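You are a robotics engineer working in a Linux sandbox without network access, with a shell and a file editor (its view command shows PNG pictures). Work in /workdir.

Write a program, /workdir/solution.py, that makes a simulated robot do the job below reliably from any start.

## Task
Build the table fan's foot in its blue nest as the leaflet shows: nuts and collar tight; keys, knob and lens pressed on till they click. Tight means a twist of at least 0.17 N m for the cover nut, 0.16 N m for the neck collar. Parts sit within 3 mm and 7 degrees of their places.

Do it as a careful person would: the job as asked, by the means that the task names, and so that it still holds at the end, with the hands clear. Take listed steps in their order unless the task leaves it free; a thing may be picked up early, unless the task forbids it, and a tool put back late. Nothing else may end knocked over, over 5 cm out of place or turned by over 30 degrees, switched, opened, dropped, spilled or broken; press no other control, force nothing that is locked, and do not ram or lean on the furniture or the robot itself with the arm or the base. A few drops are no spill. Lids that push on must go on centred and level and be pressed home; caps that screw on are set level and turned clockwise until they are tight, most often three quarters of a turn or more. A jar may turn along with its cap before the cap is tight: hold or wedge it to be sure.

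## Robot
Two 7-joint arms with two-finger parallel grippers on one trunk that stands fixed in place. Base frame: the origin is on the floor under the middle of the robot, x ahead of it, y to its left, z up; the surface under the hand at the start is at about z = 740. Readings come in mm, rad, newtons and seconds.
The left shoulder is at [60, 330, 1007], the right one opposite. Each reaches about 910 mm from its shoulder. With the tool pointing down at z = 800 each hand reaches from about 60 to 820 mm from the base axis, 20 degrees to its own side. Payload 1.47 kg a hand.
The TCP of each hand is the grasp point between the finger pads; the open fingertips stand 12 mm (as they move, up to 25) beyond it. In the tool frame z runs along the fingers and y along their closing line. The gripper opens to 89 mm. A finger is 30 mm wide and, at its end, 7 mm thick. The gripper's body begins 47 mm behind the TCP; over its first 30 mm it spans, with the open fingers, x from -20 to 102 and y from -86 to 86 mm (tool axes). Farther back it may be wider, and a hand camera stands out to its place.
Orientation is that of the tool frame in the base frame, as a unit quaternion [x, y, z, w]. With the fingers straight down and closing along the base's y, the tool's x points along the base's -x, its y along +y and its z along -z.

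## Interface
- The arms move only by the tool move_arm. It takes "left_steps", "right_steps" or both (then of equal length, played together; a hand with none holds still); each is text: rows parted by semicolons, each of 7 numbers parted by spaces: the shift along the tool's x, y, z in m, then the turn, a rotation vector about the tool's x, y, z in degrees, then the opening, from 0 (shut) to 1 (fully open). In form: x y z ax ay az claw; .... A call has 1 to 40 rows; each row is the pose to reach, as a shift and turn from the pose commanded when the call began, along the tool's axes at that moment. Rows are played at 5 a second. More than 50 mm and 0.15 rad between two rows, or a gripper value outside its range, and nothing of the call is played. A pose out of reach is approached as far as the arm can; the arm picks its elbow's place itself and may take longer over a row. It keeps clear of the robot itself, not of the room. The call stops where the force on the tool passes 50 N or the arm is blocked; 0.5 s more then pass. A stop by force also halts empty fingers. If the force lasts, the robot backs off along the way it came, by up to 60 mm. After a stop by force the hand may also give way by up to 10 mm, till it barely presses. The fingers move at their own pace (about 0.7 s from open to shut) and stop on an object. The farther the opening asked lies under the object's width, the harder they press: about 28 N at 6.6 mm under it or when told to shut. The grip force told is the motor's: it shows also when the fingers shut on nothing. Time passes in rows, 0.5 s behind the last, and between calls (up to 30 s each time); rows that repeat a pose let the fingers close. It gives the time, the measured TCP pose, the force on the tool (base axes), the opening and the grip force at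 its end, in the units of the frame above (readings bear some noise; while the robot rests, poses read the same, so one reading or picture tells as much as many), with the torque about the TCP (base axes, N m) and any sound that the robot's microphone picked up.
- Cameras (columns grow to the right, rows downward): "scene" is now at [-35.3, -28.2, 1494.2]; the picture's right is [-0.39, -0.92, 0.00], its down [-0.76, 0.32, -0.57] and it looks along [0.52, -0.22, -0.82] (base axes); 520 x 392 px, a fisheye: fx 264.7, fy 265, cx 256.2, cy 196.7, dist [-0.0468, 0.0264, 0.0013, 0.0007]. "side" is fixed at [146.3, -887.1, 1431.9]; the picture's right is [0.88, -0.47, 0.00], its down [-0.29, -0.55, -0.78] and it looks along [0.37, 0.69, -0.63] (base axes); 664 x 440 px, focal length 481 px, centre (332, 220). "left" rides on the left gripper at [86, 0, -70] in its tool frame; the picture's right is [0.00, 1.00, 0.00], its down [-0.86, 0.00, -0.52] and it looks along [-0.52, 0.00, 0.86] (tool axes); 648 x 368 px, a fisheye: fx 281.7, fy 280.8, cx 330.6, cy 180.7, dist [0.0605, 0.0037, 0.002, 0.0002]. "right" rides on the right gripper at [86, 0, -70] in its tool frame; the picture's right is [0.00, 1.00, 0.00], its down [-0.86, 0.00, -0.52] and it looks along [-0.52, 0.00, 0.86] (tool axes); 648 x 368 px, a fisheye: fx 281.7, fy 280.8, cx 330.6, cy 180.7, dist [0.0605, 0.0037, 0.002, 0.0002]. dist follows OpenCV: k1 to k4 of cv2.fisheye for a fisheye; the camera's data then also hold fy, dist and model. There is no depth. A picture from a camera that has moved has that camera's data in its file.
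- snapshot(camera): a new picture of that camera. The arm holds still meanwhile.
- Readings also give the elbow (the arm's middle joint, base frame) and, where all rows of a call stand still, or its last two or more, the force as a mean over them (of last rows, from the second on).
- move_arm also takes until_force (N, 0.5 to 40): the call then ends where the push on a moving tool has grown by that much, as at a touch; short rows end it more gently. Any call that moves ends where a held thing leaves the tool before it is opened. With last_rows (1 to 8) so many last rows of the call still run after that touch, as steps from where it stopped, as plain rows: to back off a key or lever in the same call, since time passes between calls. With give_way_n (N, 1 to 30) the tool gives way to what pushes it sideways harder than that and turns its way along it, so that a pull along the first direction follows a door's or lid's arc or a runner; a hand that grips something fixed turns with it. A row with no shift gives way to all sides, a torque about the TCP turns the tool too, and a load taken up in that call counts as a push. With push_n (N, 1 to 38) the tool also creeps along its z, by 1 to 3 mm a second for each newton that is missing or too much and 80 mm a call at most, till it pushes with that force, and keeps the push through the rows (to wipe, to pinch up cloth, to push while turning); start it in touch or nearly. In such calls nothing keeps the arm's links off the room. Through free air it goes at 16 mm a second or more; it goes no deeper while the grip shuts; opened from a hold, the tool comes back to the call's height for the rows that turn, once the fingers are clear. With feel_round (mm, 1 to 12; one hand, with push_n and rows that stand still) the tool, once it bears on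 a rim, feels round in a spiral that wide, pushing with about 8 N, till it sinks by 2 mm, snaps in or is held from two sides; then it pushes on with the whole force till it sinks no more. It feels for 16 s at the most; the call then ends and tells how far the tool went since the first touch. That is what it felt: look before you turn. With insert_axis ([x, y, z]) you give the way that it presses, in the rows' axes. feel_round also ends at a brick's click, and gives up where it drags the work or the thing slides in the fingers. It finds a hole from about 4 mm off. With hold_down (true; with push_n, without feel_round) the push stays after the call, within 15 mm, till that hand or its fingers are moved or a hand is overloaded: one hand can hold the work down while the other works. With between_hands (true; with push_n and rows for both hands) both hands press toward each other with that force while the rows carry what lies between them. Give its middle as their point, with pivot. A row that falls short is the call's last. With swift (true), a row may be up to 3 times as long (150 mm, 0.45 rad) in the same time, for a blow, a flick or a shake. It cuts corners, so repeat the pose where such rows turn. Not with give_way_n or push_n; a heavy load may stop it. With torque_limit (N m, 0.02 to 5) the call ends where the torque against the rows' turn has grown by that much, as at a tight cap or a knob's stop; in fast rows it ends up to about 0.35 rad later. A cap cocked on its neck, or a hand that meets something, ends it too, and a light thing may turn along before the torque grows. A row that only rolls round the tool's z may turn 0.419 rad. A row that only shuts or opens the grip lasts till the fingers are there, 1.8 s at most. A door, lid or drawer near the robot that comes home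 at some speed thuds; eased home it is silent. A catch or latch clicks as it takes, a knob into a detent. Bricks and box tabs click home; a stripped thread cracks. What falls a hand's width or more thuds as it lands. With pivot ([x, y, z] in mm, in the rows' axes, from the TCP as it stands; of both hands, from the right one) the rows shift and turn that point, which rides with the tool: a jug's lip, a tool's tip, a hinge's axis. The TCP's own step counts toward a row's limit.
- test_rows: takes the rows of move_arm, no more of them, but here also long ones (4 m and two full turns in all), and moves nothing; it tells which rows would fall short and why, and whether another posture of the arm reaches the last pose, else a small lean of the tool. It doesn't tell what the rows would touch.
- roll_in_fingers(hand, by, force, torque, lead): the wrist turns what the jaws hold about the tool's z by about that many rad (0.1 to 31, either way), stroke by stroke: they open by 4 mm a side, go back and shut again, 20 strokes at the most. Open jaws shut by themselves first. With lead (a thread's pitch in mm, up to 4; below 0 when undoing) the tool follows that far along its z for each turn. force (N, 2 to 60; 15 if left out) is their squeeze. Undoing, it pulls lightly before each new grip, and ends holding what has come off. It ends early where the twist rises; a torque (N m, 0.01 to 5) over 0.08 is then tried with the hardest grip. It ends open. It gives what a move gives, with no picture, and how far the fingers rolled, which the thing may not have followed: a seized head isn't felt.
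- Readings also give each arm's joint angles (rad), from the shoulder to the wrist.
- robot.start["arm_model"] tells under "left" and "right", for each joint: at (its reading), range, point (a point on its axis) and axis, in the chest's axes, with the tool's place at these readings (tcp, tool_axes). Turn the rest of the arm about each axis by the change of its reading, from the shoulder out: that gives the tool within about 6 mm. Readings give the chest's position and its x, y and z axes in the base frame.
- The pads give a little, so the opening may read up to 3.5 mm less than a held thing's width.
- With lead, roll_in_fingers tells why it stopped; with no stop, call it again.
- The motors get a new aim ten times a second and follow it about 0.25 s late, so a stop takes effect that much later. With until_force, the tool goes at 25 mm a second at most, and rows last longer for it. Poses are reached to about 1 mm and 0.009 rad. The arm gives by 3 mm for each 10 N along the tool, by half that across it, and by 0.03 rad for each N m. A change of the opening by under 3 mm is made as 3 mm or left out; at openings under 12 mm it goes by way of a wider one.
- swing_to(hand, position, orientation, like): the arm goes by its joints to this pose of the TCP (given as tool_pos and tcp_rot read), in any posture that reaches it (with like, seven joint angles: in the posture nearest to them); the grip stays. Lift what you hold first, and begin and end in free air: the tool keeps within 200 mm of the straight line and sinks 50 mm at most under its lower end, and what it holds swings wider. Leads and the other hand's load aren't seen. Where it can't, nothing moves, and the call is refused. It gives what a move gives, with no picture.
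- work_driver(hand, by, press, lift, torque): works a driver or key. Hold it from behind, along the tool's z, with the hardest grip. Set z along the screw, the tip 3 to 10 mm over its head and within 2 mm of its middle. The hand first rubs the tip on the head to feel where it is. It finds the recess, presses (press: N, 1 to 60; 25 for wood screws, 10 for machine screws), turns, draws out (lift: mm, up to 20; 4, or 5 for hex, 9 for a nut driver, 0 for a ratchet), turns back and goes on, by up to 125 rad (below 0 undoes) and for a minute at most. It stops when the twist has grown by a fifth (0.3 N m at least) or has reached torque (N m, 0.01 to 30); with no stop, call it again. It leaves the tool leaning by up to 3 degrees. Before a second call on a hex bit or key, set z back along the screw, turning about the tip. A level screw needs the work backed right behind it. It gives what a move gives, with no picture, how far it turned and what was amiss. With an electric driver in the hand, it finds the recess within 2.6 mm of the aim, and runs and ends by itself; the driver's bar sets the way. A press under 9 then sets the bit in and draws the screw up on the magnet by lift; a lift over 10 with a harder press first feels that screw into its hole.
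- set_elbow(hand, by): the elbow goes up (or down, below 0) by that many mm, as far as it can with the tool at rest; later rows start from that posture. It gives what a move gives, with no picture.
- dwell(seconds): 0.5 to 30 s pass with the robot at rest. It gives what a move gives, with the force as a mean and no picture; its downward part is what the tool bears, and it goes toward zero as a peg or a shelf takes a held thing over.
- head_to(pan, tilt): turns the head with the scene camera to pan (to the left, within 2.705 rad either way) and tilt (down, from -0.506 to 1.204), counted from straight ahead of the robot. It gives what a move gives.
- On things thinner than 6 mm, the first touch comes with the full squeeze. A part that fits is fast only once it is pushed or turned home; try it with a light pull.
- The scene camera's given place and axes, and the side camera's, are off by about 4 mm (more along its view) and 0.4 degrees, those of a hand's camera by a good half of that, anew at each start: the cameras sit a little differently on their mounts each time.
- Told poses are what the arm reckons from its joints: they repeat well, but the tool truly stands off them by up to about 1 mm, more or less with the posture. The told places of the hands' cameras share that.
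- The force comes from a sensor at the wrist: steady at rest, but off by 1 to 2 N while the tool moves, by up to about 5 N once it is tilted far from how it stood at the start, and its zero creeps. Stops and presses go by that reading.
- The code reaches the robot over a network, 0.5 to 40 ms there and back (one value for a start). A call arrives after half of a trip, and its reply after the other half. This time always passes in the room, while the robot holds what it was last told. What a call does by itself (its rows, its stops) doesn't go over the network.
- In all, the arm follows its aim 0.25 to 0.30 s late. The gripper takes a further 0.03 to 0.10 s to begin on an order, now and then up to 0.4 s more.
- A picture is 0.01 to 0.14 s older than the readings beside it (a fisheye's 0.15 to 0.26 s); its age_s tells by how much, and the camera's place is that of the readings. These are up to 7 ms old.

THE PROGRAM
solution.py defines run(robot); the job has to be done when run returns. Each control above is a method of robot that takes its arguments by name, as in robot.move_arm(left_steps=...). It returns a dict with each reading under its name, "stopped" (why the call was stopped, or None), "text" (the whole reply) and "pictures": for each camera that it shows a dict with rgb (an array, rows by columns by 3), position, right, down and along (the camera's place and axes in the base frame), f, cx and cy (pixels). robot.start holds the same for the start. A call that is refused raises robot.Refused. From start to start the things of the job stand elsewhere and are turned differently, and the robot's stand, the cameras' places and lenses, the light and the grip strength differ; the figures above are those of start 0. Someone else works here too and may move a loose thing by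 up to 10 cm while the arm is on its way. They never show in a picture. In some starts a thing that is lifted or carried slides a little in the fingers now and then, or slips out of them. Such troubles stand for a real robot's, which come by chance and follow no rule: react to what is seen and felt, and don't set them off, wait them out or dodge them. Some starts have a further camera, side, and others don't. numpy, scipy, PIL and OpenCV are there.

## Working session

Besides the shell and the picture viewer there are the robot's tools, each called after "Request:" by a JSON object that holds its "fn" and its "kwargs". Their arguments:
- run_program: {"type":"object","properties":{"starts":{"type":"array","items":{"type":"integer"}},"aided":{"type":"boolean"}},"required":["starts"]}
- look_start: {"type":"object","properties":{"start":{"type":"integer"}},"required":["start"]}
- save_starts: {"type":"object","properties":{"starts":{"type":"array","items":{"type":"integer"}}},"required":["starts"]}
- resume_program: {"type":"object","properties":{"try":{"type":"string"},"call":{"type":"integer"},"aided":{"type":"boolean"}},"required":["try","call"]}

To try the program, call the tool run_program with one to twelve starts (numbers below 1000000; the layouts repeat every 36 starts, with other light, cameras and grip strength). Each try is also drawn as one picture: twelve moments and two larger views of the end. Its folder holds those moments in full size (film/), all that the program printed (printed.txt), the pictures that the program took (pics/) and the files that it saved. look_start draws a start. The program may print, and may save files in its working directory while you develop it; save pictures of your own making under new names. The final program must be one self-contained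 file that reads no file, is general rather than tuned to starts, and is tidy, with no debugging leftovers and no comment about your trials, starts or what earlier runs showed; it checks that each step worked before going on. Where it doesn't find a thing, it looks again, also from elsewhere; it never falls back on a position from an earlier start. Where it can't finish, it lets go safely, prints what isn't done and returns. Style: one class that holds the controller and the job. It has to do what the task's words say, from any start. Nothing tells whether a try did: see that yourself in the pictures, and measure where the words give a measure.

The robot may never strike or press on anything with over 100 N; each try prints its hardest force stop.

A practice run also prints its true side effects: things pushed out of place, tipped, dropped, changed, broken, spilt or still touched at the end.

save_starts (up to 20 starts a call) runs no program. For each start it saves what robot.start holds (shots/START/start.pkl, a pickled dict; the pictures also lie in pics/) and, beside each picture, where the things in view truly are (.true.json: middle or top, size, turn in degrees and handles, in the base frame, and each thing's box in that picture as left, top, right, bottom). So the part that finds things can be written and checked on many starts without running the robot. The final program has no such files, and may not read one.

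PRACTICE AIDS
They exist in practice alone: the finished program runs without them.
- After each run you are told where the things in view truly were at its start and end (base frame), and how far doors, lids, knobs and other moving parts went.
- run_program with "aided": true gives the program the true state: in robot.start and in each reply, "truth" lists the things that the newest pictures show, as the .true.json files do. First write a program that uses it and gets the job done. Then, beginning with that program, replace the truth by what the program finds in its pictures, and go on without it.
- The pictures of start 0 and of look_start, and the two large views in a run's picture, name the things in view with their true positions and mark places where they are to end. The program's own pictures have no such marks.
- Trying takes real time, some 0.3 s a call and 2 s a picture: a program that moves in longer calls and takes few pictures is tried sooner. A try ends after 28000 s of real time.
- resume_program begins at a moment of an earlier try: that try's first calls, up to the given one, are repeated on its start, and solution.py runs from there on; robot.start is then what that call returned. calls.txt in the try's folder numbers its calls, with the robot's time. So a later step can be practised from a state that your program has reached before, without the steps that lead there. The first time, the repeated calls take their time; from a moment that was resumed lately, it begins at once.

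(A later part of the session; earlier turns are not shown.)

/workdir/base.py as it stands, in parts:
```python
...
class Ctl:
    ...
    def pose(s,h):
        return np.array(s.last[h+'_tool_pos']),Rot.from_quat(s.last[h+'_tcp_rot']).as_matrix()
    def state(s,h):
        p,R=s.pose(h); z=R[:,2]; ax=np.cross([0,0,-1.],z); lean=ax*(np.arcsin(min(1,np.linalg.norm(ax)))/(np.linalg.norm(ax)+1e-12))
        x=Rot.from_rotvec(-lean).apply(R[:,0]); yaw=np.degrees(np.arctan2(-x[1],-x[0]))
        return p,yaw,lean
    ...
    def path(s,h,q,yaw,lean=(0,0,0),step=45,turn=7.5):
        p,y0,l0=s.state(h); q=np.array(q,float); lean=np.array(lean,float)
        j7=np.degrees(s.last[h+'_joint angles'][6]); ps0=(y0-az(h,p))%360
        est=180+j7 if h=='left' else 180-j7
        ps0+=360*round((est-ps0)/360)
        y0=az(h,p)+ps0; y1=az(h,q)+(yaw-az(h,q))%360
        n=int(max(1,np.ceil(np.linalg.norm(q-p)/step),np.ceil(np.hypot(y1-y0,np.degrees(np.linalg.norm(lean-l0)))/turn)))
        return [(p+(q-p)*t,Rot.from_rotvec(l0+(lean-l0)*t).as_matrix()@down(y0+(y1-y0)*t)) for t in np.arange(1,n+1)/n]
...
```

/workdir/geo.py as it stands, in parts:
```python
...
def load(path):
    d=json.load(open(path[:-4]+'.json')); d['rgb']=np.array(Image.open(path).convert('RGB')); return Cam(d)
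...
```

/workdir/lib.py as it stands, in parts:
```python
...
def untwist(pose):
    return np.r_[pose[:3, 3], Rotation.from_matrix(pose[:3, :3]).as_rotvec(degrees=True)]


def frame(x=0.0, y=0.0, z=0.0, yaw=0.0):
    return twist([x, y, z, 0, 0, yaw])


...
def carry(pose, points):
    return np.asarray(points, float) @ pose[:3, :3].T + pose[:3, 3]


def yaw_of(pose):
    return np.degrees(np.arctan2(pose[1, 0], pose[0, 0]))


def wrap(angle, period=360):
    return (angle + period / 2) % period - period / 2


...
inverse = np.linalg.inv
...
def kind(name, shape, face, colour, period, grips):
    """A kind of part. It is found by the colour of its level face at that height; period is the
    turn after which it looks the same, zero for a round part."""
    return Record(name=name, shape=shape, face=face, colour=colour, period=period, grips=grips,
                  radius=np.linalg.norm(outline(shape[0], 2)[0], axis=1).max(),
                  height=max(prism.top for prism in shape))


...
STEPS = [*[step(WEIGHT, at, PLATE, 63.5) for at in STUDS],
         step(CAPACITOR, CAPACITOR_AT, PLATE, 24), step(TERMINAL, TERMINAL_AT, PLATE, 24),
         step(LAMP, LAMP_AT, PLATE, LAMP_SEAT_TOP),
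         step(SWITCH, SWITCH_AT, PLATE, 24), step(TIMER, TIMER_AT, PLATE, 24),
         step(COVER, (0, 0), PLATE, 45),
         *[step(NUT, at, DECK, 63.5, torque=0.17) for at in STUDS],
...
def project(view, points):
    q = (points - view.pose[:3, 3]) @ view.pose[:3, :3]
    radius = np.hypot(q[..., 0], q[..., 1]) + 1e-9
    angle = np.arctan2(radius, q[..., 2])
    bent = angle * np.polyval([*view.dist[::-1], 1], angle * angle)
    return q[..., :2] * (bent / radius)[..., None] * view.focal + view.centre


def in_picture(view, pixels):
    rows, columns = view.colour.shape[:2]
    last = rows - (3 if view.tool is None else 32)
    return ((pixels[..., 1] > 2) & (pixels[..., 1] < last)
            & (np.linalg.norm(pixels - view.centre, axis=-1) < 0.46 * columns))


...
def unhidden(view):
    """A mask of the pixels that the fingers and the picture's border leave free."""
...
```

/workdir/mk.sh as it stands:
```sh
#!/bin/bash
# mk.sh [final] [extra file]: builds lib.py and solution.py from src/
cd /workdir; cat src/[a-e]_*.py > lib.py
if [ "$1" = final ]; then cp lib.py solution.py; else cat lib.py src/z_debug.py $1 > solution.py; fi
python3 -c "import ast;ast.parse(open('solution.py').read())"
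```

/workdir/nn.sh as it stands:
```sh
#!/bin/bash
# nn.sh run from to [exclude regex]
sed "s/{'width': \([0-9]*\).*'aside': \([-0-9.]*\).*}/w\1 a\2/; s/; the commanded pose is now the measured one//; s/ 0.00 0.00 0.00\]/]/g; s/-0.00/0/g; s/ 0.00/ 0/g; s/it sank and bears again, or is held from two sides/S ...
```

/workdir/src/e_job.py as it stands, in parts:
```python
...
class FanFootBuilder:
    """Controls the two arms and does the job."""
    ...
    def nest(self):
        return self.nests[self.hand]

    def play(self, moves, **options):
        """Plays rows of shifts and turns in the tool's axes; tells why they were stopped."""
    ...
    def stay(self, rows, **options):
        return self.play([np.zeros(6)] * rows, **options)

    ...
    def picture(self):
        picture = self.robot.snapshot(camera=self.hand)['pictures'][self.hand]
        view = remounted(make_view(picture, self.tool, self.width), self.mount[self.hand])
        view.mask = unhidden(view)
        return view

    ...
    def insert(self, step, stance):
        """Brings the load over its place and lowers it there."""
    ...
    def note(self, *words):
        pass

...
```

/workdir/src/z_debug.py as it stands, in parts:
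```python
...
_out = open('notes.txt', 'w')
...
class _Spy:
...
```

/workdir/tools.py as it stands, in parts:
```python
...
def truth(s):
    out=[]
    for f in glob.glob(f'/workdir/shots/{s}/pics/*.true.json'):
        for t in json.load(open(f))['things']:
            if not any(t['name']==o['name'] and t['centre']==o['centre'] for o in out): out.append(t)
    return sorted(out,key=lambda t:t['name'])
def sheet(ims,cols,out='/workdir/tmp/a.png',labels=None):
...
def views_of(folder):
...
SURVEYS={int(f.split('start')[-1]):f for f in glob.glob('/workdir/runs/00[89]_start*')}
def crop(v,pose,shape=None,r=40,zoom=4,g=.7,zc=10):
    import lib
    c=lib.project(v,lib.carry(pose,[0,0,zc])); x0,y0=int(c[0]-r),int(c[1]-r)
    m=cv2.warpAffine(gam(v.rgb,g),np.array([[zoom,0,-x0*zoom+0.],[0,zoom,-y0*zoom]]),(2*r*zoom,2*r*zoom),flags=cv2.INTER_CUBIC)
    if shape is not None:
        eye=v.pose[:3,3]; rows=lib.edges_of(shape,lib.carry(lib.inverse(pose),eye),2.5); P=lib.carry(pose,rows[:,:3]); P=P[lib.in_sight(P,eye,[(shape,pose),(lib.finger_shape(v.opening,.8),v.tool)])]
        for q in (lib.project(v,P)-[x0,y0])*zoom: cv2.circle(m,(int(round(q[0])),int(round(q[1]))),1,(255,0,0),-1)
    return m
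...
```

View /workdir/runs/010_start2/film.png

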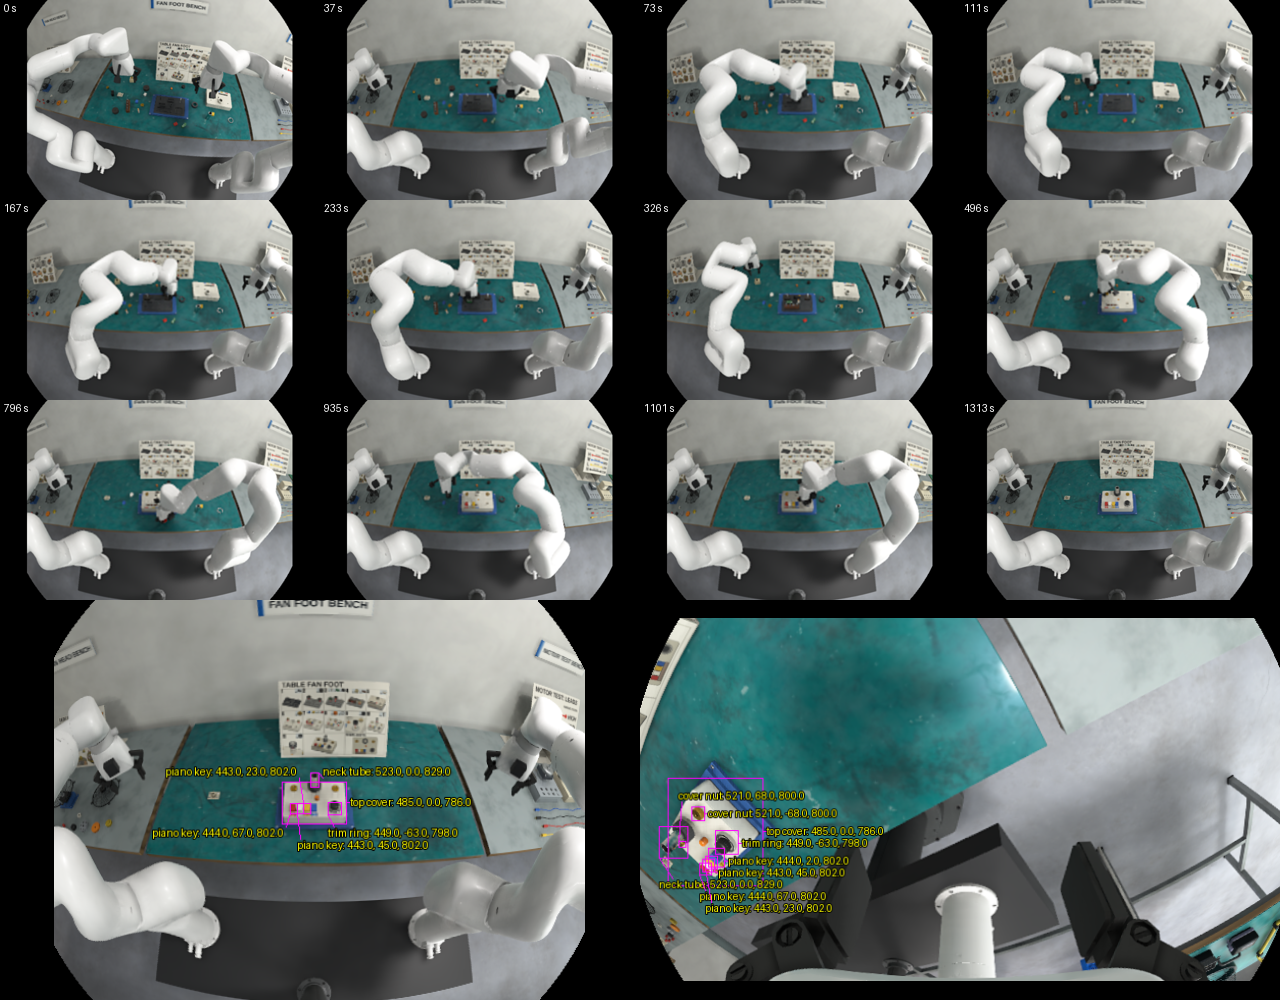

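```bash
cd /workdir && sed -n 355,362p runs/010_start2/calls.txt | cut -c1-300; python3 -c "
from tools import *
for t in truth(0): print(t)
" | cut -c1-260
```

```text
355 812.3 s move_arm
356 817.5 s move_arm
357 821.1 s move_arm
358 821.1 s snapshot
359 823.0 s move_arm
360 824.1 s move_arm
361 825.1 s move_arm
362 827.0 s move_arm
{'name': 'clockwork timer', 'centre': [721.0, -2.0, 766.0], 'size': [40.0, 40.0, 52.0], 'yaw': 58.0, 'tilt': 0, 'foot_top_z': [740.0, 792.0], 'box': [361, 157, 378, 179]}
{'name': 'cover nut', 'centre': [620.0, 82.0, 746.0], 'size': [23.0, 23.0, 12.0], 'yaw': -110.0, 'tilt': 0, 'foot_top_z': [740.0, 752.0], 'box': [316, 163, 325, 171]}
{'name': 'cover nut', 'centre': [435.0, 98.0, 746.0], 'size': [23.0, 23.0, 12.0], 'yaw': 125.0, 'tilt': 0, 'foot_top_z': [740.0, 752.0], 'box': [247, 178, 257, 187]}
{'name': 'iron weight', 'centre': [523.0, 175.0, 750.0], 'size': [46.0, 46.0, 20.0], 'yaw': -124.0, 'tilt': 0, 'foot_top_z': [740.0, 760.0], 'box': [263, 151, 281, 166]}
{'name': 'iron weight', 'centre': [609.0, 160.0, 750.0], 'size': [46.0, 46.0, 20.0], 'yaw': -4.0, 'tilt': 0, 'foot_top_z': [740.0, 760.0], 'box': [295, 146, 312, 161]}
{'name': 'neck tube', 'centre': [394.0, -438.0, 775.0], 'size': [25.0, 25.0, 70.0], 'yaw': 173.0, 'tilt': 0, 'foot_top_z': [740.0, 810.0], 'box': [331, 314, 346, 352]}
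{'name': 'piano key', 'centre': [650.0, -2.0, 747.0], 'size': [19.0, 24.0, 14.0], 'yaw': -113.0, 'tilt': 0, 'foot_top_z': [740.0, 754.0], 'box': [341, 175, 351, 184]}
{'name': 'piano key', 'centre': [404.0, -135.0, 747.0], 'size': [19.0, 24.0, 14.0], 'yaw': -162.0, 'tilt': 0, 'foot_top_z': [740.0, 754.0], 'box': [269, 234, 283, 247]}
{'name': 'piano key', 'centre': [424.0, -213.0, 747.0], 'size': [19.0, 24.0, 14.0], 'yaw': -116.0, 'tilt': 0, 'foot_top_z': [740.0, 754.0], 'box': [294, 254, 306, 265]}
{'name': 'piano key', 'centre': [420.0, -378.0, 747.0], 'size': [19.0, 24.0, 14.0], 'yaw': -168.0, 'tilt': 0, 'foot_top_z': [740.0, 754.0], 'box': [327, 306, 343, 319]}
{'name': 'pilot lamp', 'centre': [536.0, 108.0, 763.0], 'size': [12.0, 12.0, 46.0], 'yaw': -107.0, 'tilt': 0, 'foot_top_z': [740.0, 786.0], 'box': [284, 157, 289, 174]}
{'name': 'run capacitor', 'centre': [685.0, -110.0, 756.0], 'size': [38.0, 20.0, 32.0], 'yaw': 7.0, 'tilt': 0, 'foot_top_z': [740.0, 772.0], 'box': [371, 187, 389, 205]}
{'name': 'speed switch', 'centre': [698.0, 136.0, 764.0], 'size': [92.0, 24.0, 48.0], 'yaw': -76.0, 'tilt': 0, 'foot_top_z': [740.0, 787.0], 'box': [322, 133, 351, 160]}
{'name': 'terminal block', 'centre': [373.0, 51.0, 749.0], 'size': [36.0, 14.0, 18.0], 'yaw': 143.0, 'tilt': 0, 'foot_top_z': [740.0, 758.0], 'box': [226, 193, 243, 204]}
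{'name': 'top cover', 'centre': [555.0, -372.0, 770.0], 'size': [200.0, 140.0, 60.0], 'yaw': -90.0, 'tilt': 0, 'foot_top_z': [740.0, 800.0], 'box': [340, 235, 458, 339]}
{'name': 'trim ring', 'centre': [413.0, -543.0, 744.0], 'size': [43.0, 43.0, 8.0], 'yaw': 177.0, 'tilt': 0, 'foot_top_z': [740.0, 748.0], 'box': [367, 376, 394, 403]}
```

```bash
cd /workdir && ./nn.sh 010_start12 0 99999 'seen\|astride\|  nest' 170 | awk '/red key/{p=1} p' | head -80; cat runs/010_start10/printed.txt
```

```text
 850.4 #359 red key right w24 a-4.5 0 True [648.8 -68.9 740.2 0 0 138.6] 10.38
 868.3 #369   gripped 24.00 [-0.08 0 0 0 0 -0.18] 0.51 [0.30 0.08 0.13 0.04 -0.11 -0.18]
 876.2 #374   in hand 24.00 [-2.10 0 0 0 0 -0.03] 0.37
 884.1 #379   lowered [0.27 -0.52 2.43 -0.04 -0.30 -0.13] [0.30 -0.50 1.10]
 886.2 #380     >> went: [0.1, -0.3, -0.9]
 886.2 #380     >> heard: snap
 886.2 #380     >> stopped in row 2 (right hand): SANK
 886.2 #380   felt [-0.12 -0.52 1.24 -0.04 -0.14 -0.13] [0.60 -0.40 0.90]
 889.8 #381   pressed [0.30 -1.21 1.15 -0.04 0.02 -0.29] [-5.70 -9.30 22.90]
 897.5 #389   inspected [0.41 -0.65 -1.22 0 0 0.21] 0.46 108
 897.5 #389 white key right w24 a4.5 0 True [505.0 -117.9 740.2 0 0 34.2] 10.89
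 919.6 #403   gripped 24.00 [0.48 0.32 0 0 0 -0.06] 0.86 [1.32 0.87 0.97 -0.29 -0.15 -0.06]
 925.5 #408   in hand 24.00 [1.37 -0.10 0 0 0 -0.92] 0.42
 933.6 #413   lowered [0.45 -0.34 1.62 -0.47 -0.29 -0.09] [0.10 -0.40 0.90]
 937.1 #414     >> went: [-0.7, -0.2, -0.8]
 937.1 #414     >> heard: snap
 937.1 #414     >> stopped in row 2 (right hand): SANK
 937.1 #414   felt [0.20 0 0.51 -0.56 -0.21 -0.25] [0.20 -0.20 0.70]
 940.6 #415   pressed [0.55 -0.85 0.12 -0.47 -0.29 -0.25] [-8.10 -10.60 24.20]
 948.4 #423   inspected [-0.27 -1.77 1.33 0 0 -0.13] 0.75 108
 948.4 #423 yellow key left w24 a-4.5 0 True [390.3 66.5 740.2 0 0 138.7] 9.88
 967.1 #436   gripped 24.00 [-0.11 0 0 0 0 -0.15] 0.66 [-0.41 0.34 -0.02 0.07 0.15 -0.15]
 973.0 #441   in hand 24.00 [0.50 0 0 0 0 -0.20] 0.38
 980.1 #446   lowered [-0.72 -0.22 7.69 -0.51 0.15 -0.05] [0.20 0 0.20]
 983.0 #447     >> went: [1.3, -0.8, -7.8]
 983.0 #447     >> heard: snap
 983.0 #447     >> stopped in row 2 (left hand): SANK
 983.0 #447   felt [0.49 2.04 0 -0.19 0.31 -0.05] [0.10 -0.10 1.30]
 986.6 #448   pressed [0.69 2.15 0 -0.35 0.31 0.03] [-0.90 0.60 1.30]
 993.8 #456   inspected [1.80 1.46 0.61 0 0 -0.10] 0.63 108
 993.8 #456 blue key right w24 a4.5 0 True [451.3 -144.5 740.2 0 0 56.6] 9.14
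1011.1 #467   gripped 24.00 [0.09 0 0 0 0 -0.38] 0.48 [-0.27 0.28 0.40 0.10 -0.05 -0.38]
1017.1 #472   in hand 24.00 [1.80 0 0 0 0 -0.15] 0.30
1024.3 #477   lowered [0.49 -0.59 7.87 -0.03 -0.05 -0.14] [0.30 0 0.50]
1029.0 #478     >> went: [-0.1, -2.1, -7.8]
1029.0 #478     >> heard: snap
1029.0 #478     >> stopped in row 2 (right hand): SANK
1029.0 #478   felt [-1.61 -0.80 0.07 0.13 -0.05 -0.14] [0.50 0.40 1.70]
1032.6 #479   pressed [-0.32 -1.30 -0.11 0.13 -0.21 -0.14] [-8.30 -7.90 24.50]
1040.3 #487   inspected [-0.82 -1.36 -1.45 0 0 -0.60] 0.48 108
1040.3 #487 trim ring right w43 a0 0 True [420.6 -329.9 740.2] 10.64
1051.8 #496   gripped 42.80 [-0.48 -0.37 0] 0.61 [-0.15 -0.46 0.19 0 0.11 -0.11]
1058.5 #501   in hand 42.80 [0.07 0.36 0] 0.49
1066.4 #506   lowered [0.39 0.09 -0.28 0 0.07 -0.24] [0.40 -0.10 0]
1073.3 #513   inspected [0.39 0.21 -0.74] 0.39 328
1073.3 #513 lens right w15 a0 0 True [389.8 166.3 740.2] 10.99
1082.6 #521   gripped 14.40 [-0.35 -0.05 0] 0.36 [-0.75 0.04 -0.29 -0.31 -0.08 0]
1089.9 #526   in hand 14.40 [-0.43 -0.20 0] 0.25
1094.3 #528   lowered [0.76 0.19 1.94 -0.42 -0.27 0.10] [0.00 0 0.70]
1111.5 #529     >> went: [-1.8, -1.6, -0.3]
1111.5 #529   felt [-1.22 -0.33 1.24 -0.49 -0.48 -0.26] [1.30 0.80 6.70]
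1115.0 #530     >> heard: snap
1115.0 #530   pressed [2.22 0.04 -1.36 -0.65 -0.91 0.21] [-2.30 -2.30 23.70]
1122.6 #538   inspected [-0.81 -0.66 1.33] 0.51 117
1122.6 #538 knob right w28 a0 0 True [394.8 116.3 740.2] 11.00
1135.0 #549   gripped 27.60 [0.24 -0.15 0] 0.32 [0.06 -0.07 -0.06 0.16 -0.20 0.20]
1140.5 #554   in hand 27.60 [0.14 -0.02 0] 0.26
1147.7 #559   lowered [0.51 -0.12 6.90 0.45 -0.38 0.04] [0.70 0 -0.60]
1165.3 #560     >> went: [1.8, -2.0, 0.0]
1165.3 #560   felt [1.72 -3.06 1.11 0.48 -0.63 1.49] [-2.70 6.80 4.90]
1168.9 #561     >> heard: snap
1168.9 #561   pressed [2.00 -2.49 -0.09 0.44 -0.74 0.52] [-12.30 -0.90 28.70]
1176.6 #569   inspected [2.81 -2.76 6.18] 0.22 112
1176.6 #569 tube right w25 a0 0 True [554.2 -241.6 740.2] 11.00
1189.8 #580   gripped 24.80 [-0.05 0.31 0] 0.72 [-0.62 0.26 -0.08 0.12 0.10 -0.10]
1196.0 #585   in hand 24.80 [0.32 -0.05 0] 0.61
1206.1 #590   lowered [0.26 -0.21 0.03 -0.30 -0.02 -0.18] [-0.10 0.60 -0.10]
1210.8 #595   inspected [-0.20 -0.87 0] 0.47 192
1210.8 #595 collar right w45 a0 0 True [370.1 -214.0 740.2] 11.00
1226.3 #606   gripped 43.20 [0.20 0 0] 0.44 [-0.01 -0.06 0.42 -0.38 -0.17 -0.15]
1235.5 #611   in hand 43.20 [-1.55 -0.75 0] 0.35
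1250.2 #617   lowered [0.61 -0.44 8.05 -0.18 -0.46 0.30] [0.90 0.10 -0.20]
1267.4 #618     >> went: [-0.8, -0.1, -0.2]
1267.4 #618   felt [-0.05 -0.05 8.15 -0.55 -0.82 1.90] [-4.70 -10.50 12.20]
1332.8 #619   rolled [0.53 1.01 4.15 -0.42 0.30 -168.6] fingers rolled: 18.675 / strokes: 7
1353.4 #620   rolled [1.07 0.51 3.95 -0.21 -0.59 6.69] fingers rolled: 0.017 / strokes: 2 / stopped: the twist at the wrist rose to the torque asked for
1360.5 #627   inspected [0.38 0.90 1.15] 0.17 201
the lamp is not between the fingers
the lamp is not between the fingers
the lamp is not between the fingers
the lamp is not between the fingers
the lamp is not between the fingers
the lamp is not between the fingers
the lamp is not between the fingers
the lamp is not between the fingers
not done: lamp
built 4 real 319 cpu 22
```

```bash
cd /workdir && ls tmp pics | head -60; cat v1.py v2.py v3.py
```

```text
pics:

tmp:
a.png
b.png
found1.pkl
found10.pkl
found11.pkl
found12.pkl
found14.pkl
found2.pkl
found3.pkl
found35.pkl
found4.pkl
found5.pkl
found6.pkl
found7.pkl
found8.pkl
found9.pkl
pbase.pkl
views0.pkl
from tools import *; from lib import *
import sys
V,D=views_of(sys.argv[1]); ims=[];L=[]
for i in map(int,sys.argv[2].split(',')):
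    k=STEPS[i].kind
    T=[v for v in V if v.step==i and v.where[0]=='take']; I=[v for v in V if v.step==i and v.where[0]=='insert']
    if not I: continue
    held=I[0].held; r=int(min(150,max(50,k.radius*3.2))); z=max(1,round(100/r))
    for v,sh in ((T[-1],None),(T[-1],k.shape),(I[0],k.shape)):
        ims.append(cv2.resize(crop(v,v.tool@held,sh,r,z*2,.8,k.face/2),(216,216),interpolation=cv2.INTER_AREA)); L.append(k.name)
sheet(ims,6,labels=L)
from tools import *; from lib import *
ims=[]
for r in ('runs/010_start2','runs/010_start12'):
    V,D=views_of(r)
    ims+=[gam(v.rgb,.9) for v in V if v.step==7 and v.where[0] in ('inspect',)][1:]+[gam(v.rgb,.9) for v in V if v.step==18 and v.where[0] in ('inspect',)][1:]
sheet(ims,2)
from tools import *; from lib import *
ims=[]
for r in ('runs/010_start2','runs/010_start12'):
    V,D=views_of(r)
    def nest_in(v): return fit([v],COVER.shape,v.nest@frame(z=16),(1.5,1.5,1,.15,.15,.5),(6,4,2.5),gap=2.5).pose@frame(z=-16)
    v=[v for v in V if v.step==7 and v.where[0]=='inspect'][1]; n=nest_in(v)
    st=[box(4,4,55,63.5,at=(x-34,-42),edges='t') for x in STEMS]+[box(8,8,40,55,at=(x-34,-42),edges='t') for x in STEMS]
    ims.append(crop(v,n@frame(-34,-42),[box(*(p.half*2),p.foot,p.top,at=p.at+[34,42],edges='t') for p in st],75,4,1,58)[:,140:460])
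    a=crop(v,n@frame(-68,36),[disc(6,54,63.5,edges='ts')],20,7,1,58); b=crop(v,n@frame(8,-4),[disc(8,54,61,edges='ts')],20,7,1,58)
    v=[v for v in V if v.step==14 and v.where[0]=='inspect'][1]; n=nest_in(v)
    c=crop(v,n@frame(62,-36),[disc(6,60.5,68,edges='ts'),disc(9,50,60.5,edges='t')],20,7,1,63)
    v=[v for v in V if v.step==16 and v.where[0]=='inspect'][0]; n=nest_in(v)
    d=crop(v,n@frame(62,-36,60),KNOB.shape,70,2,.8,8)
    ims.append(np.vstack([a,b])); ims.append(np.vstack([c,d]))
sheet([m[:600,:320] for m in ims],6); im=Image.open('tmp/a.png'); im.resize((im.width*2//3,im.height*2//3),Image.LANCZOS).save('tmp/a.png')
```

```bash
cd /workdir && cat > tmp/x1.py <<'EOF'

def run(robot):
    spy = _Spy(robot); b = FanFootBuilder(spy); b.hand = 'right'; b.opening['right'] = 0
    t0 = b.tool
    def rep(name):
        b.note(name, untwist(inverse(t0) @ b.tool), b.state['right_contact_force'], b.state['right_torque'], b.width, b.state['right_finger_force'])
    rep('start')
    b.stay(3); rep('rest')
    for k in range(3):
        b.play([[0,0,-1,0,0,0]]*3); rep('pull')
    b.picture()
    for k in range(3):
        b.play([[0,0,1,0,0,0]]*3); rep('back')
    for n in (5, 10, 15, 20, 25, 30, 34, 38):
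        b.stay(5, push_n=n); rep(f'push {n}')
    b.picture()
    b.stay(3); rep('rest')
    for k in range(10):
        b.play([[0,0,-1.5,0,0,0]]*3); rep('pull')
    b.picture()
    _out.close()
EOF
./mk.sh tmp/x1.py
```

```text
(no output)
```

Request:
{"fn": "resume_program", "kwargs": {"try": "010_start2", "call": 356}}

```text
start 2: the program ran to its end; ended at 736 s after 29 calls; force stops 0; side effects: fb cover is still touched; fb key red is still touched; picture: runs/011_start2/film.png
truly, at the start (base frame, mm): iron weight middle [390.0, 356.0, 750.0], turned 91.0 degrees; iron weight middle [617.0, 187.0, 750.0], turned 177.0 degrees; run capacitor middle [531.0, 427.0, 756.0], turned -162.0 degrees; terminal block middle [352.0, -100.0, 749.0], turned -36.0 degrees; speed switch middle [440.0, 278.0, 764.0], turned -167.0 degrees; clockwork timer middle [687.0, 314.0, 766.0], turned 9.0 degrees; pilot lamp middle [410.0, 197.0, 763.0], turned 90.0 degrees; top cover middle [587.0, -358.0, 770.0], turned 85.0 degrees; trim ring middle [426.0, -442.0, 744.0], turned -62.0 degrees; neck tube middle [425.0, -259.0, 775.0], turned 177.0 degrees; cover nut middle [466.0, 185.0, 746.0], turned -22.0 degrees; cover nut middle [587.0, 496.0, 746.0], turned -45.0 degrees; piano key middle [356.0, -48.0, 747.0], turned 35.0 degrees; piano key middle [559.0, 183.0, 747.0], turned -108.0 degrees; piano key middle [461.0, -304.0, 747.0], turned -98.0 degrees; piano key middle [489.0, 229.0, 747.0], turned -87.0 degrees
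truly, at the end (base frame, mm): iron weight middle [521.0, -67.0, 766.0], turned 60.0 degrees; iron weight middle [521.0, 68.0, 766.0], turned 178.0 degrees; run capacitor middle [523.0, 1.0, 776.0], turned 91.0 degrees; terminal block middle [479.0, 52.0, 765.0], turned 90.0 degrees; speed switch middle [443.0, 36.0, 783.0], turned 90.0 degrees; clockwork timer middle [449.0, -64.0, 786.0], turned -90.0 degrees; pilot lamp middle [465.0, 22.0, 762.0], turned 6.0 degrees; top cover middle [486.0, 0.0, 789.0], turned -90.0 degrees; trim ring middle [426.0, -442.0, 744.0], turned -62.0 degrees; neck tube middle [425.0, -259.0, 775.0], turned 177.0 degrees; cover nut middle [466.0, 185.0, 746.0], turned -22.0 degrees; cover nut middle [521.0, -68.0, 802.0], turned 175.0 degrees; piano key middle [442.0, 70.0, 806.0], turned 91.0 degrees; piano key middle [559.0, 183.0, 747.0], turned -108.0 degrees; piano key middle [461.0, -304.0, 747.0], turned -98.0 degrees; piano key middle [489.0, 229.0, 747.0], turned -87.0 degrees
```

```bash
cd /workdir; cat runs/011_start2/notes.txt | cut -c1-200; cat runs/011_start2/printed.txt; sed -n '1,3p;100,104p;268,272p;283,298p;352,358p' runs/011_start2/calls.txt | tr '\n' '|'; echo; sed -n '1,3p;100,104p;268,272p;283,298p;352,358p' runs/010_start2/calls.txt | tr '\n' '|'
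```

```text
 702.4 #0 start [0.00 0.00 0.00 0.00 0.00 -0.00] [0.30 -4.10 9.80] [-0.10 0.12 0.04] 23.90 27.90
 703.5 #1 rest [0.20 0.10 -0.00 -0.16 -0.00 0.00] [0.40 -3.70 9.90] [-0.13 0.11 0.04] 23.90 27.40
 704.6 #2 pull [1.30 -0.19 -0.31 -0.32 -0.32 -0.73] [1.20 -2.70 7.60] [-0.08 0.05 0.02] 23.90 27.50
 705.8 #3 pull [1.20 -0.19 -0.21 -0.16 -0.16 -0.73] [2.40 0.00 4.50] [-0.05 -0.01 -0.01] 23.90 27.20
 706.9 #4 pull [1.30 -0.19 -0.21 -0.08 -0.24 -0.57] [2.60 -0.80 3.40] [-0.09 -0.01 -0.01] 23.90 28.00
 708.1 #6 back [1.30 -0.19 -0.21 -0.08 -0.24 -0.73] [2.10 -1.50 5.30] [-0.11 0.02 0.00] 23.90 27.30
 709.3 #7 back [1.30 -0.29 -0.21 -0.16 -0.16 -0.73] [2.00 -0.70 6.40] [-0.06 0.03 0.00] 23.90 27.50
 710.5 #8 back [1.30 -0.19 -0.21 -0.16 -0.16 -0.73] [1.40 -1.50 8.10] [-0.07 0.07 0.00] 23.90 27.70
 712.0 #9 push 5 [1.30 -0.29 -0.21 -0.16 -0.16 -0.73] [2.50 0.20 4.40] [-0.07 0.00 -0.02] 23.90 28.00
 713.5 #10 push 10 [1.40 -0.19 -0.21 -0.16 -0.16 -0.73] [1.40 -1.30 8.30] [-0.09 0.08 0.00] 23.90 27.50
 715.1 #11 push 15 [1.60 -0.09 -0.21 -0.08 -0.08 -0.73] [-0.50 -3.90 14.00] [-0.11 0.15 0.04] 23.90 28.00
 716.6 #12 push 20 [1.80 0.01 -0.11 -0.08 -0.08 -0.73] [-2.40 -6.60 19.80] [-0.11 0.19 0.02] 23.90 27.90
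 718.2 #13 push 25 [2.10 0.21 1.49 -0.24 -0.08 -0.73] [-3.80 -8.40 24.60] [-0.13 0.21 0.04] 23.90 27.70
 719.8 #14 push 30 [2.51 0.41 2.39 -0.41 0.08 -0.81] [-4.90 -9.10 28.90] [-0.14 0.17 0.02] 23.90 27.50
 721.3 #15 push 34 [2.61 0.81 2.69 -0.41 -0.08 -0.57] [-4.90 -10.40 33.4] [-0.28 0.24 -0.01] 23.90 27.90
 722.8 #16 push 38 [3.22 1.41 6.79 -0.65 0.16 -0.57] [-6.10 -10.60 36.7] [-0.25 0.22 -0.04] 23.90 27.90
 724.0 #18 rest [3.32 1.41 6.89 -0.65 -0.00 -0.73] [-5.80 -10.10 36.5] [-0.28 0.22 -0.03] 23.90 27.90
 725.2 #19 pull [3.32 1.41 6.89 -0.65 -0.00 -0.73] [-4.90 -9.10 33.2] [-0.22 0.18 -0.01] 23.90 27.80
 726.3 #20 pull [3.22 1.51 6.99 -0.65 -0.00 -0.73] [-4.40 -8.30 31.2] [-0.21 0.13 -0.05] 23.90 27.80
 727.5 #21 pull [3.22 1.51 6.99 -0.65 0.16 -0.73] [-3.10 -6.70 27.30] [-0.17 0.11 -0.03] 23.90 28.10
 728.6 #22 pull [3.12 1.51 6.99 -0.49 0.16 -0.57] [-2.50 -6.00 25.40] [-0.14 0.10 -0.04] 23.90 27.80
 729.8 #23 pull [3.12 1.51 6.99 -0.49 0.16 -0.57] [-2.00 -6.10 22.30] [-0.10 0.02 -0.01] 23.90 28.00
 730.9 #24 pull [3.02 1.51 6.99 -0.49 0.16 -0.57] [-1.40 -5.20 20.60] [-0.09 0.00 -0.02] 23.90 27.70
 732.1 #25 pull [3.02 1.51 6.99 -0.49 0.16 -0.57] [-0.10 -3.70 16.80] [-0.06 -0.02 -0.01] 23.90 28.30
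 733.2 #26 pull [2.82 1.41 6.99 -0.49 0.16 -0.57] [0.50 -3.00 14.80] [-0.03 -0.03 -0.01] 23.90 27.90
 734.4 #27 pull [2.72 1.21 6.79 -0.41 0.08 -0.73] [1.60 -1.50 11.10] [-0.01 -0.05 0.03] 23.90 28.00
 735.5 #28 pull [2.52 1.11 6.69 -0.41 0.08 -0.73] [2.70 -0.40 9.00] [-0.02 -0.05 0.02] 23.90 27.90
1 3.6 s swing_to|2 7.1 s swing_to|3 8.2 s head_to|100 158.2 s move_arm|101 159.3 s move_arm|102 167.8 s move_arm|103 185.0 s move_arm|104 186.7 s move_arm|268 420.9 s move_arm|269 422.1 s move_arm|270 425.5 s move_arm|271 426.6 s move_arm|272 427.8 s move_arm|283 442.3 s snapshot|284 444.3 s move_arm|285 444.3 s snapshot|286 445.5 s move_arm|287 446.8 s move_arm|288 448.4 s move_arm|289 449.7 s move_arm|290 449.7 s snapshot|291 450.9 s move_arm|292 452.1 s move_arm|293 455.4 s move_arm|294 472.6 s move_arm|295 474.6 s roll_in_fingers|296 476.6 s roll_in_fingers|297 478.7 s roll_in_fingers|298 480.2 s move_arm|352 680.4 s move_arm|353 681.5 s move_arm|354 682.7 s move_arm|355 685.0 s move_arm|356 702.4 s move_arm|357 703.5 s move_arm|358 704.6 s move_arm|
1 3.6 s swing_to|2 7.1 s swing_to|3 8.2 s head_to|100 159.2 s move_arm|101 160.4 s move_arm|102 162.7 s move_arm|103 166.9 s move_arm|104 168.3 s move_arm|268 391.8 s move_arm|269 392.9 s move_arm|270 399.1 s move_arm|271 400.4 s move_arm|272 401.6 s move_arm|283 416.3 s snapshot|284 418.1 s move_arm|285 418.1 s snapshot|286 419.3 s move_arm|287 420.7 s move_arm|288 422.0 s move_arm|289 423.4 s move_arm|290 423.4 s snapshot|291 424.6 s move_arm|292 425.7 s move_arm|293 428.1 s move_arm|294 436.1 s move_arm|295 496.1 s roll_in_fingers|296 564.7 s roll_in_fingers|297 583.7 s roll_in_fingers|298 585.2 s move_arm|352 807.8 s move_arm|353 809.0 s move_arm|354 810.1 s move_arm|355 812.3 s move_arm|356 817.5 s move_arm|357 821.1 s move_arm|358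 821.1 s snapshot|
```

View /workdir/runs/011_start2/film.png

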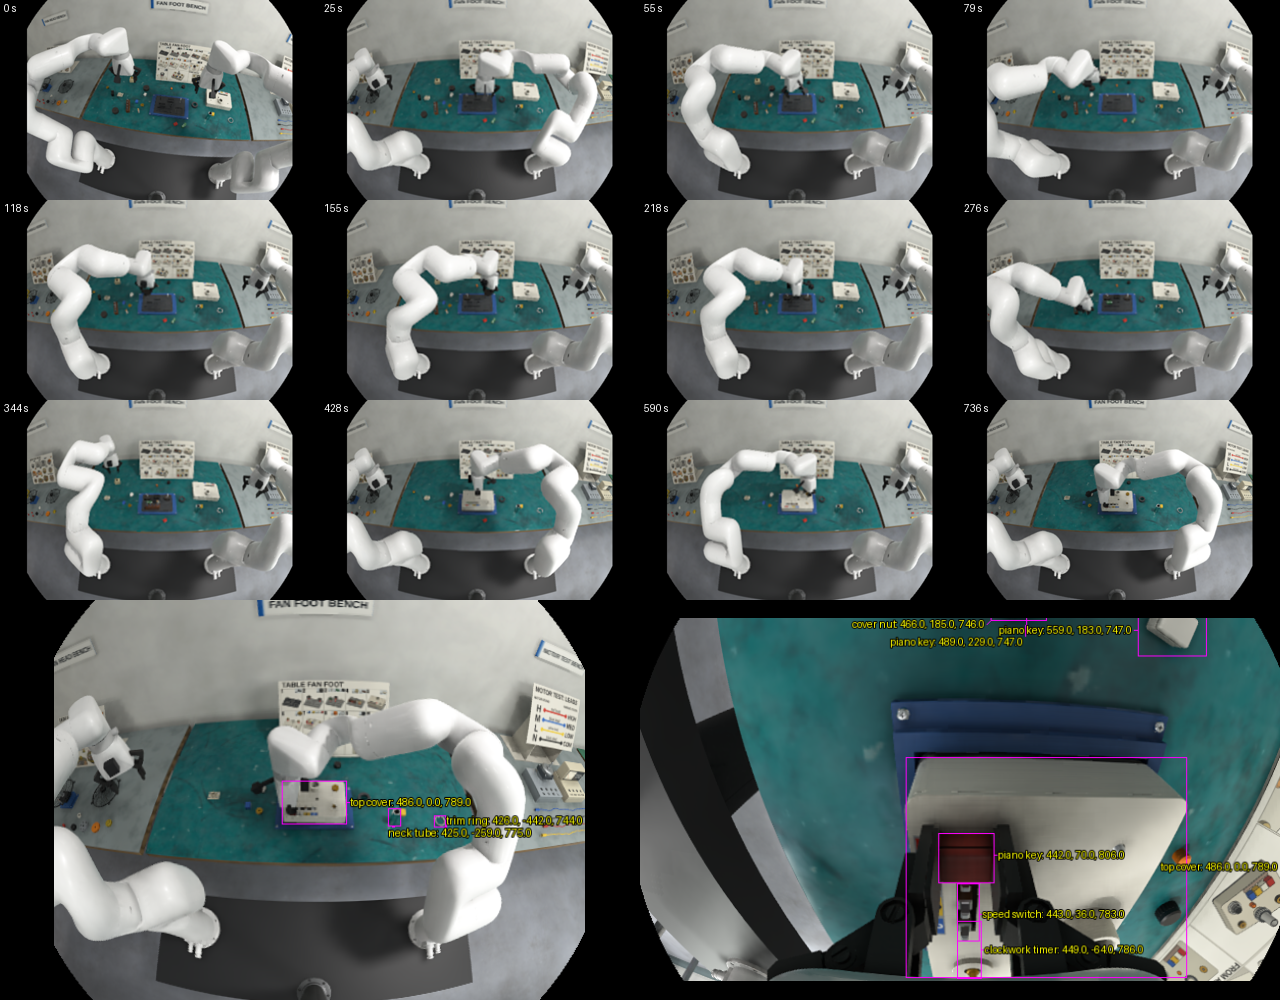

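```bash
cd /workdir && cat > tmp/y1.py <<'EOF'
import sys; sys.path.insert(0,'/workdir')
from tools import *; from lib import *
names={'capacitor':'run capacitor','terminal block':'terminal block','switch':'speed switch','timer':'clockwork timer','cover':'top cover'}
for s in (2,12):
    D=pickle.load(open(f'runs/010_start{s}/log.pkl','rb')); T=truth(s)
    for i,st in enumerate(STEPS):
        n=names.get(st.kind.name, 'piano key' if 'key' in st.kind.name else None)
        if not n: continue
        tk=[v for v in D['log'] if v['step']==i and v['where'][0]=='take']; ins=[v for v in D['log'] if v['step']==i and v['where'][0]=='insert']
        first=tk[2]['tool']; t=min((t for t in T if t['name']==n),key=lambda t:np.hypot(*(np.array(t['centre'][:2])-first[:2,3])))
        print(s,st.kind.name,len(tk),'start yaw',t['yaw'],'end yaw',round(wrap(t['yaw']+yaw_of(ins[0]['tool'])-yaw_of(tk[-1]['tool']))))
EOF
python3 tmp/y1.py
cat > tmp/y2.py <<'EOF'
import sys; sys.path.insert(0,'/workdir')
from tools import *; from lib import *
ims=[];L=[]
for r in ('runs/010_start2','runs/010_start12'):
    V,D=views_of(r)
    for v in V:
        if v.step==5 and v.where[0] in('take','inspect'):
            p=[q for n,q in v.loose if n=='switch']
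            p=p[0] if p and v.where[0]=='take' else (v.nest@frame(-34,-42,16) if v.where[0]=='inspect' else None)
            if p is None: continue
            ims.append(crop(v,p,None,80,2,.6,15)); L.append(r[-2:]+v.where[0])
sheet(ims,4,labels=L)
EOF
python3 tmp/y2.py
```

```text
2 capacitor 3 start yaw -162.0 end yaw 89
2 terminal block 3 start yaw -36.0 end yaw 90
2 switch 3 start yaw -167.0 end yaw 89
2 timer 3 start yaw 9.0 end yaw -90
2 cover 3 start yaw 85.0 end yaw -90
2 red key 3 start yaw 35.0 end yaw 92
2 white key 3 start yaw -108.0 end yaw 89
2 yellow key 3 start yaw -98.0 end yaw -88
2 blue key 3 start yaw -87.0 end yaw -90
12 capacitor 3 start yaw 135.0 end yaw 90
12 terminal block 3 start yaw 118.0 end yaw 88
12 switch 7 start yaw -81.0 end yaw -120
12 timer 3 start yaw 167.0 end yaw -91
12 cover 3 start yaw -90.0 end yaw -90
12 red key 3 start yaw 138.0 end yaw -91
12 white key 3 start yaw 34.0 end yaw 90
12 yellow key 3 start yaw -41.0 end yaw -89
12 blue key 3 start yaw -124.0 end yaw -89
```

View /workdir/tmp/a.png

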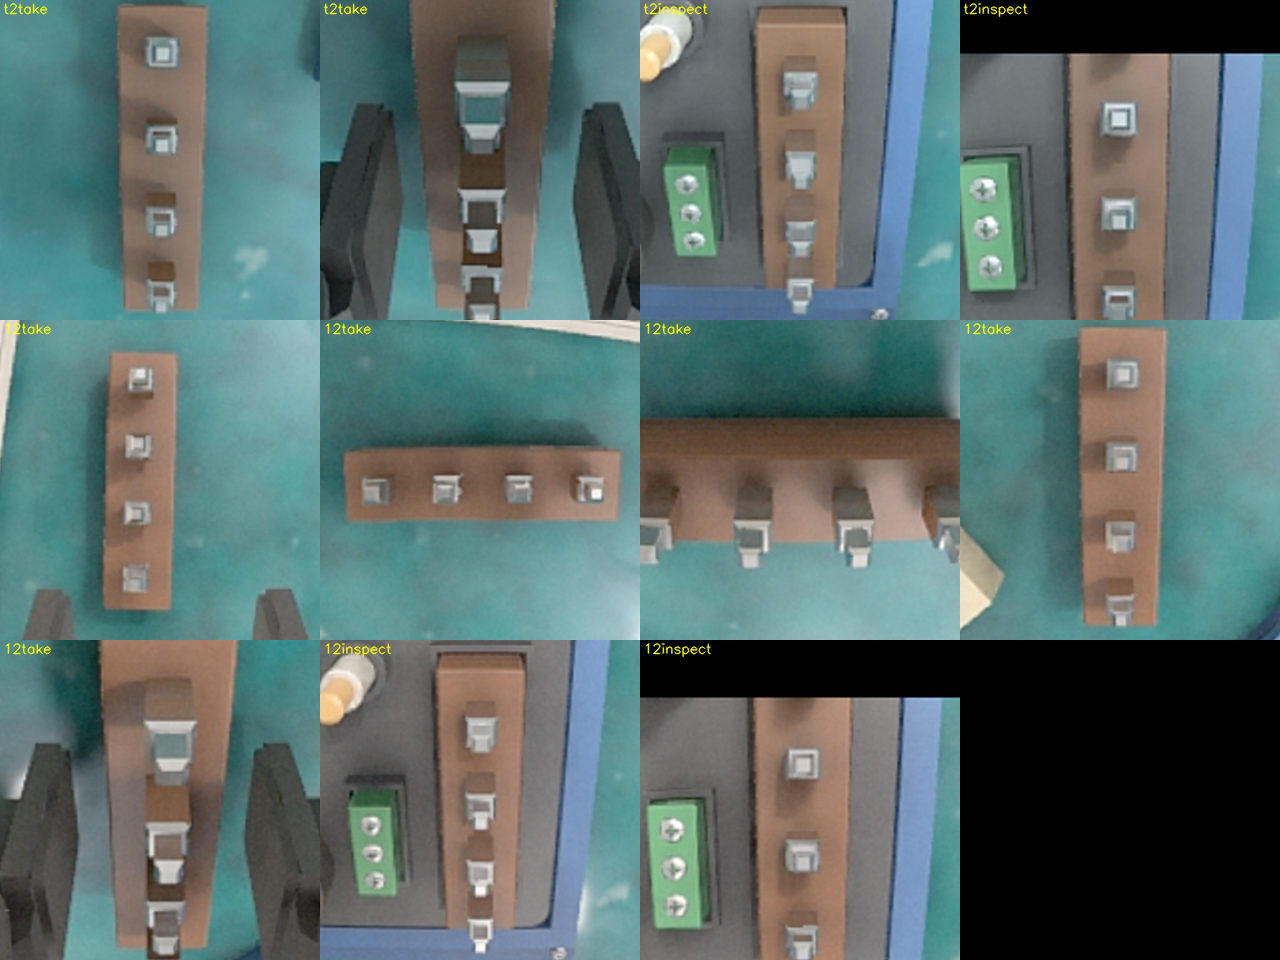

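```bash
cd /workdir && python3 -c "
from tools import *
for n in ['speed switch','clockwork timer','run capacitor','terminal block','top cover','pilot lamp']:
    print(n, sorted(int(t['yaw']) for s in range(36) for t in truth(s) if t['name']==n))
"
cat > tmp/y3.py <<'EOF'
import sys; sys.path.insert(0,'/workdir')
from tools import *; from lib import *
ims=[];L=[]
for s in (1,3,4,5,6,7,8,9):
    V,D=views_of(SURVEYS[s]); t=[t for t in truth(s) if t['name']=='speed switch'][0]
    p=frame(*t['centre'][:2],740,t['yaw'])
    for side in (1,-1):
        def q(v):
            e=carry(inverse(p),v.pose[:3,3]); px=project(v,carry(p,[0,0,12]))
            return side*e[1]/np.linalg.norm(e)**2.0*(in_picture(v,px) and unhidden(v)[int(px[1]),int(px[0])]>0)
        v=max(V,key=q); e=carry(inverse(p),v.pose[:3,3])
        ims.append(crop(v,p,None,53,3,.6,15)); L.append(f'{s} side {side} {e.round()}')
sheet(ims,4,labels=L)
EOF
python3 tmp/y3.py
```

```text
speed switch [-180, -167, -159, -155, -124, -123, -110, -100, -96, -94, -92, -88, -86, -86, -85, -81, -76, -62, -38, -25, -7, 0, 2, 9, 66, 67, 70, 78, 81, 88, 89, 104, 153, 167, 172, 179]
clockwork timer [-176, -170, -165, -142, -122, -119, -118, -89, -75, -75, -66, -55, -51, -44, -34, -22, -20, 8, 9, 15, 28, 35, 58, 80, 82, 84, 90, 111, 126, 131, 141, 156, 167, 168, 169, 174]
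run capacitor [-172, -168, -163, -162, -162, -158, -156, -127, -122, -95, -86, -64, -59, -58, -58, -29, -6, -3, 7, 7, 30, 79, 83, 89, 92, 102, 116, 126, 134, 135, 146, 164, 170, 173, 175, 179]
terminal block [-162, -151, -140, -110, -93, -74, -59, -58, -54, -36, -32, -15, -6, 10, 19, 26, 30, 34, 53, 57, 69, 80, 97, 100, 102, 107, 107, 110, 118, 131, 133, 137, 143, 143, 144, 157]
top cover [-171, -170, -138, -136, -114, -103, -99, -93, -92, -92, -91, -90, -90, -90, -90, -86, -84, -81, -81, -80, -79, -22, -21, -16, -11, -4, 1, 26, 44, 61, 78, 85, 92, 108, 126, 151]
pilot lamp [-165, -164, -145, -138, -107, -95, -81, -74, -68, -67, -53, -53, -44, -35, 23, 38, 49, 51, 63, 70, 72, 81, 90, 95, 107, 114, 117, 123, 123, 147, 154, 169, 169, 172, 172, 177]
```

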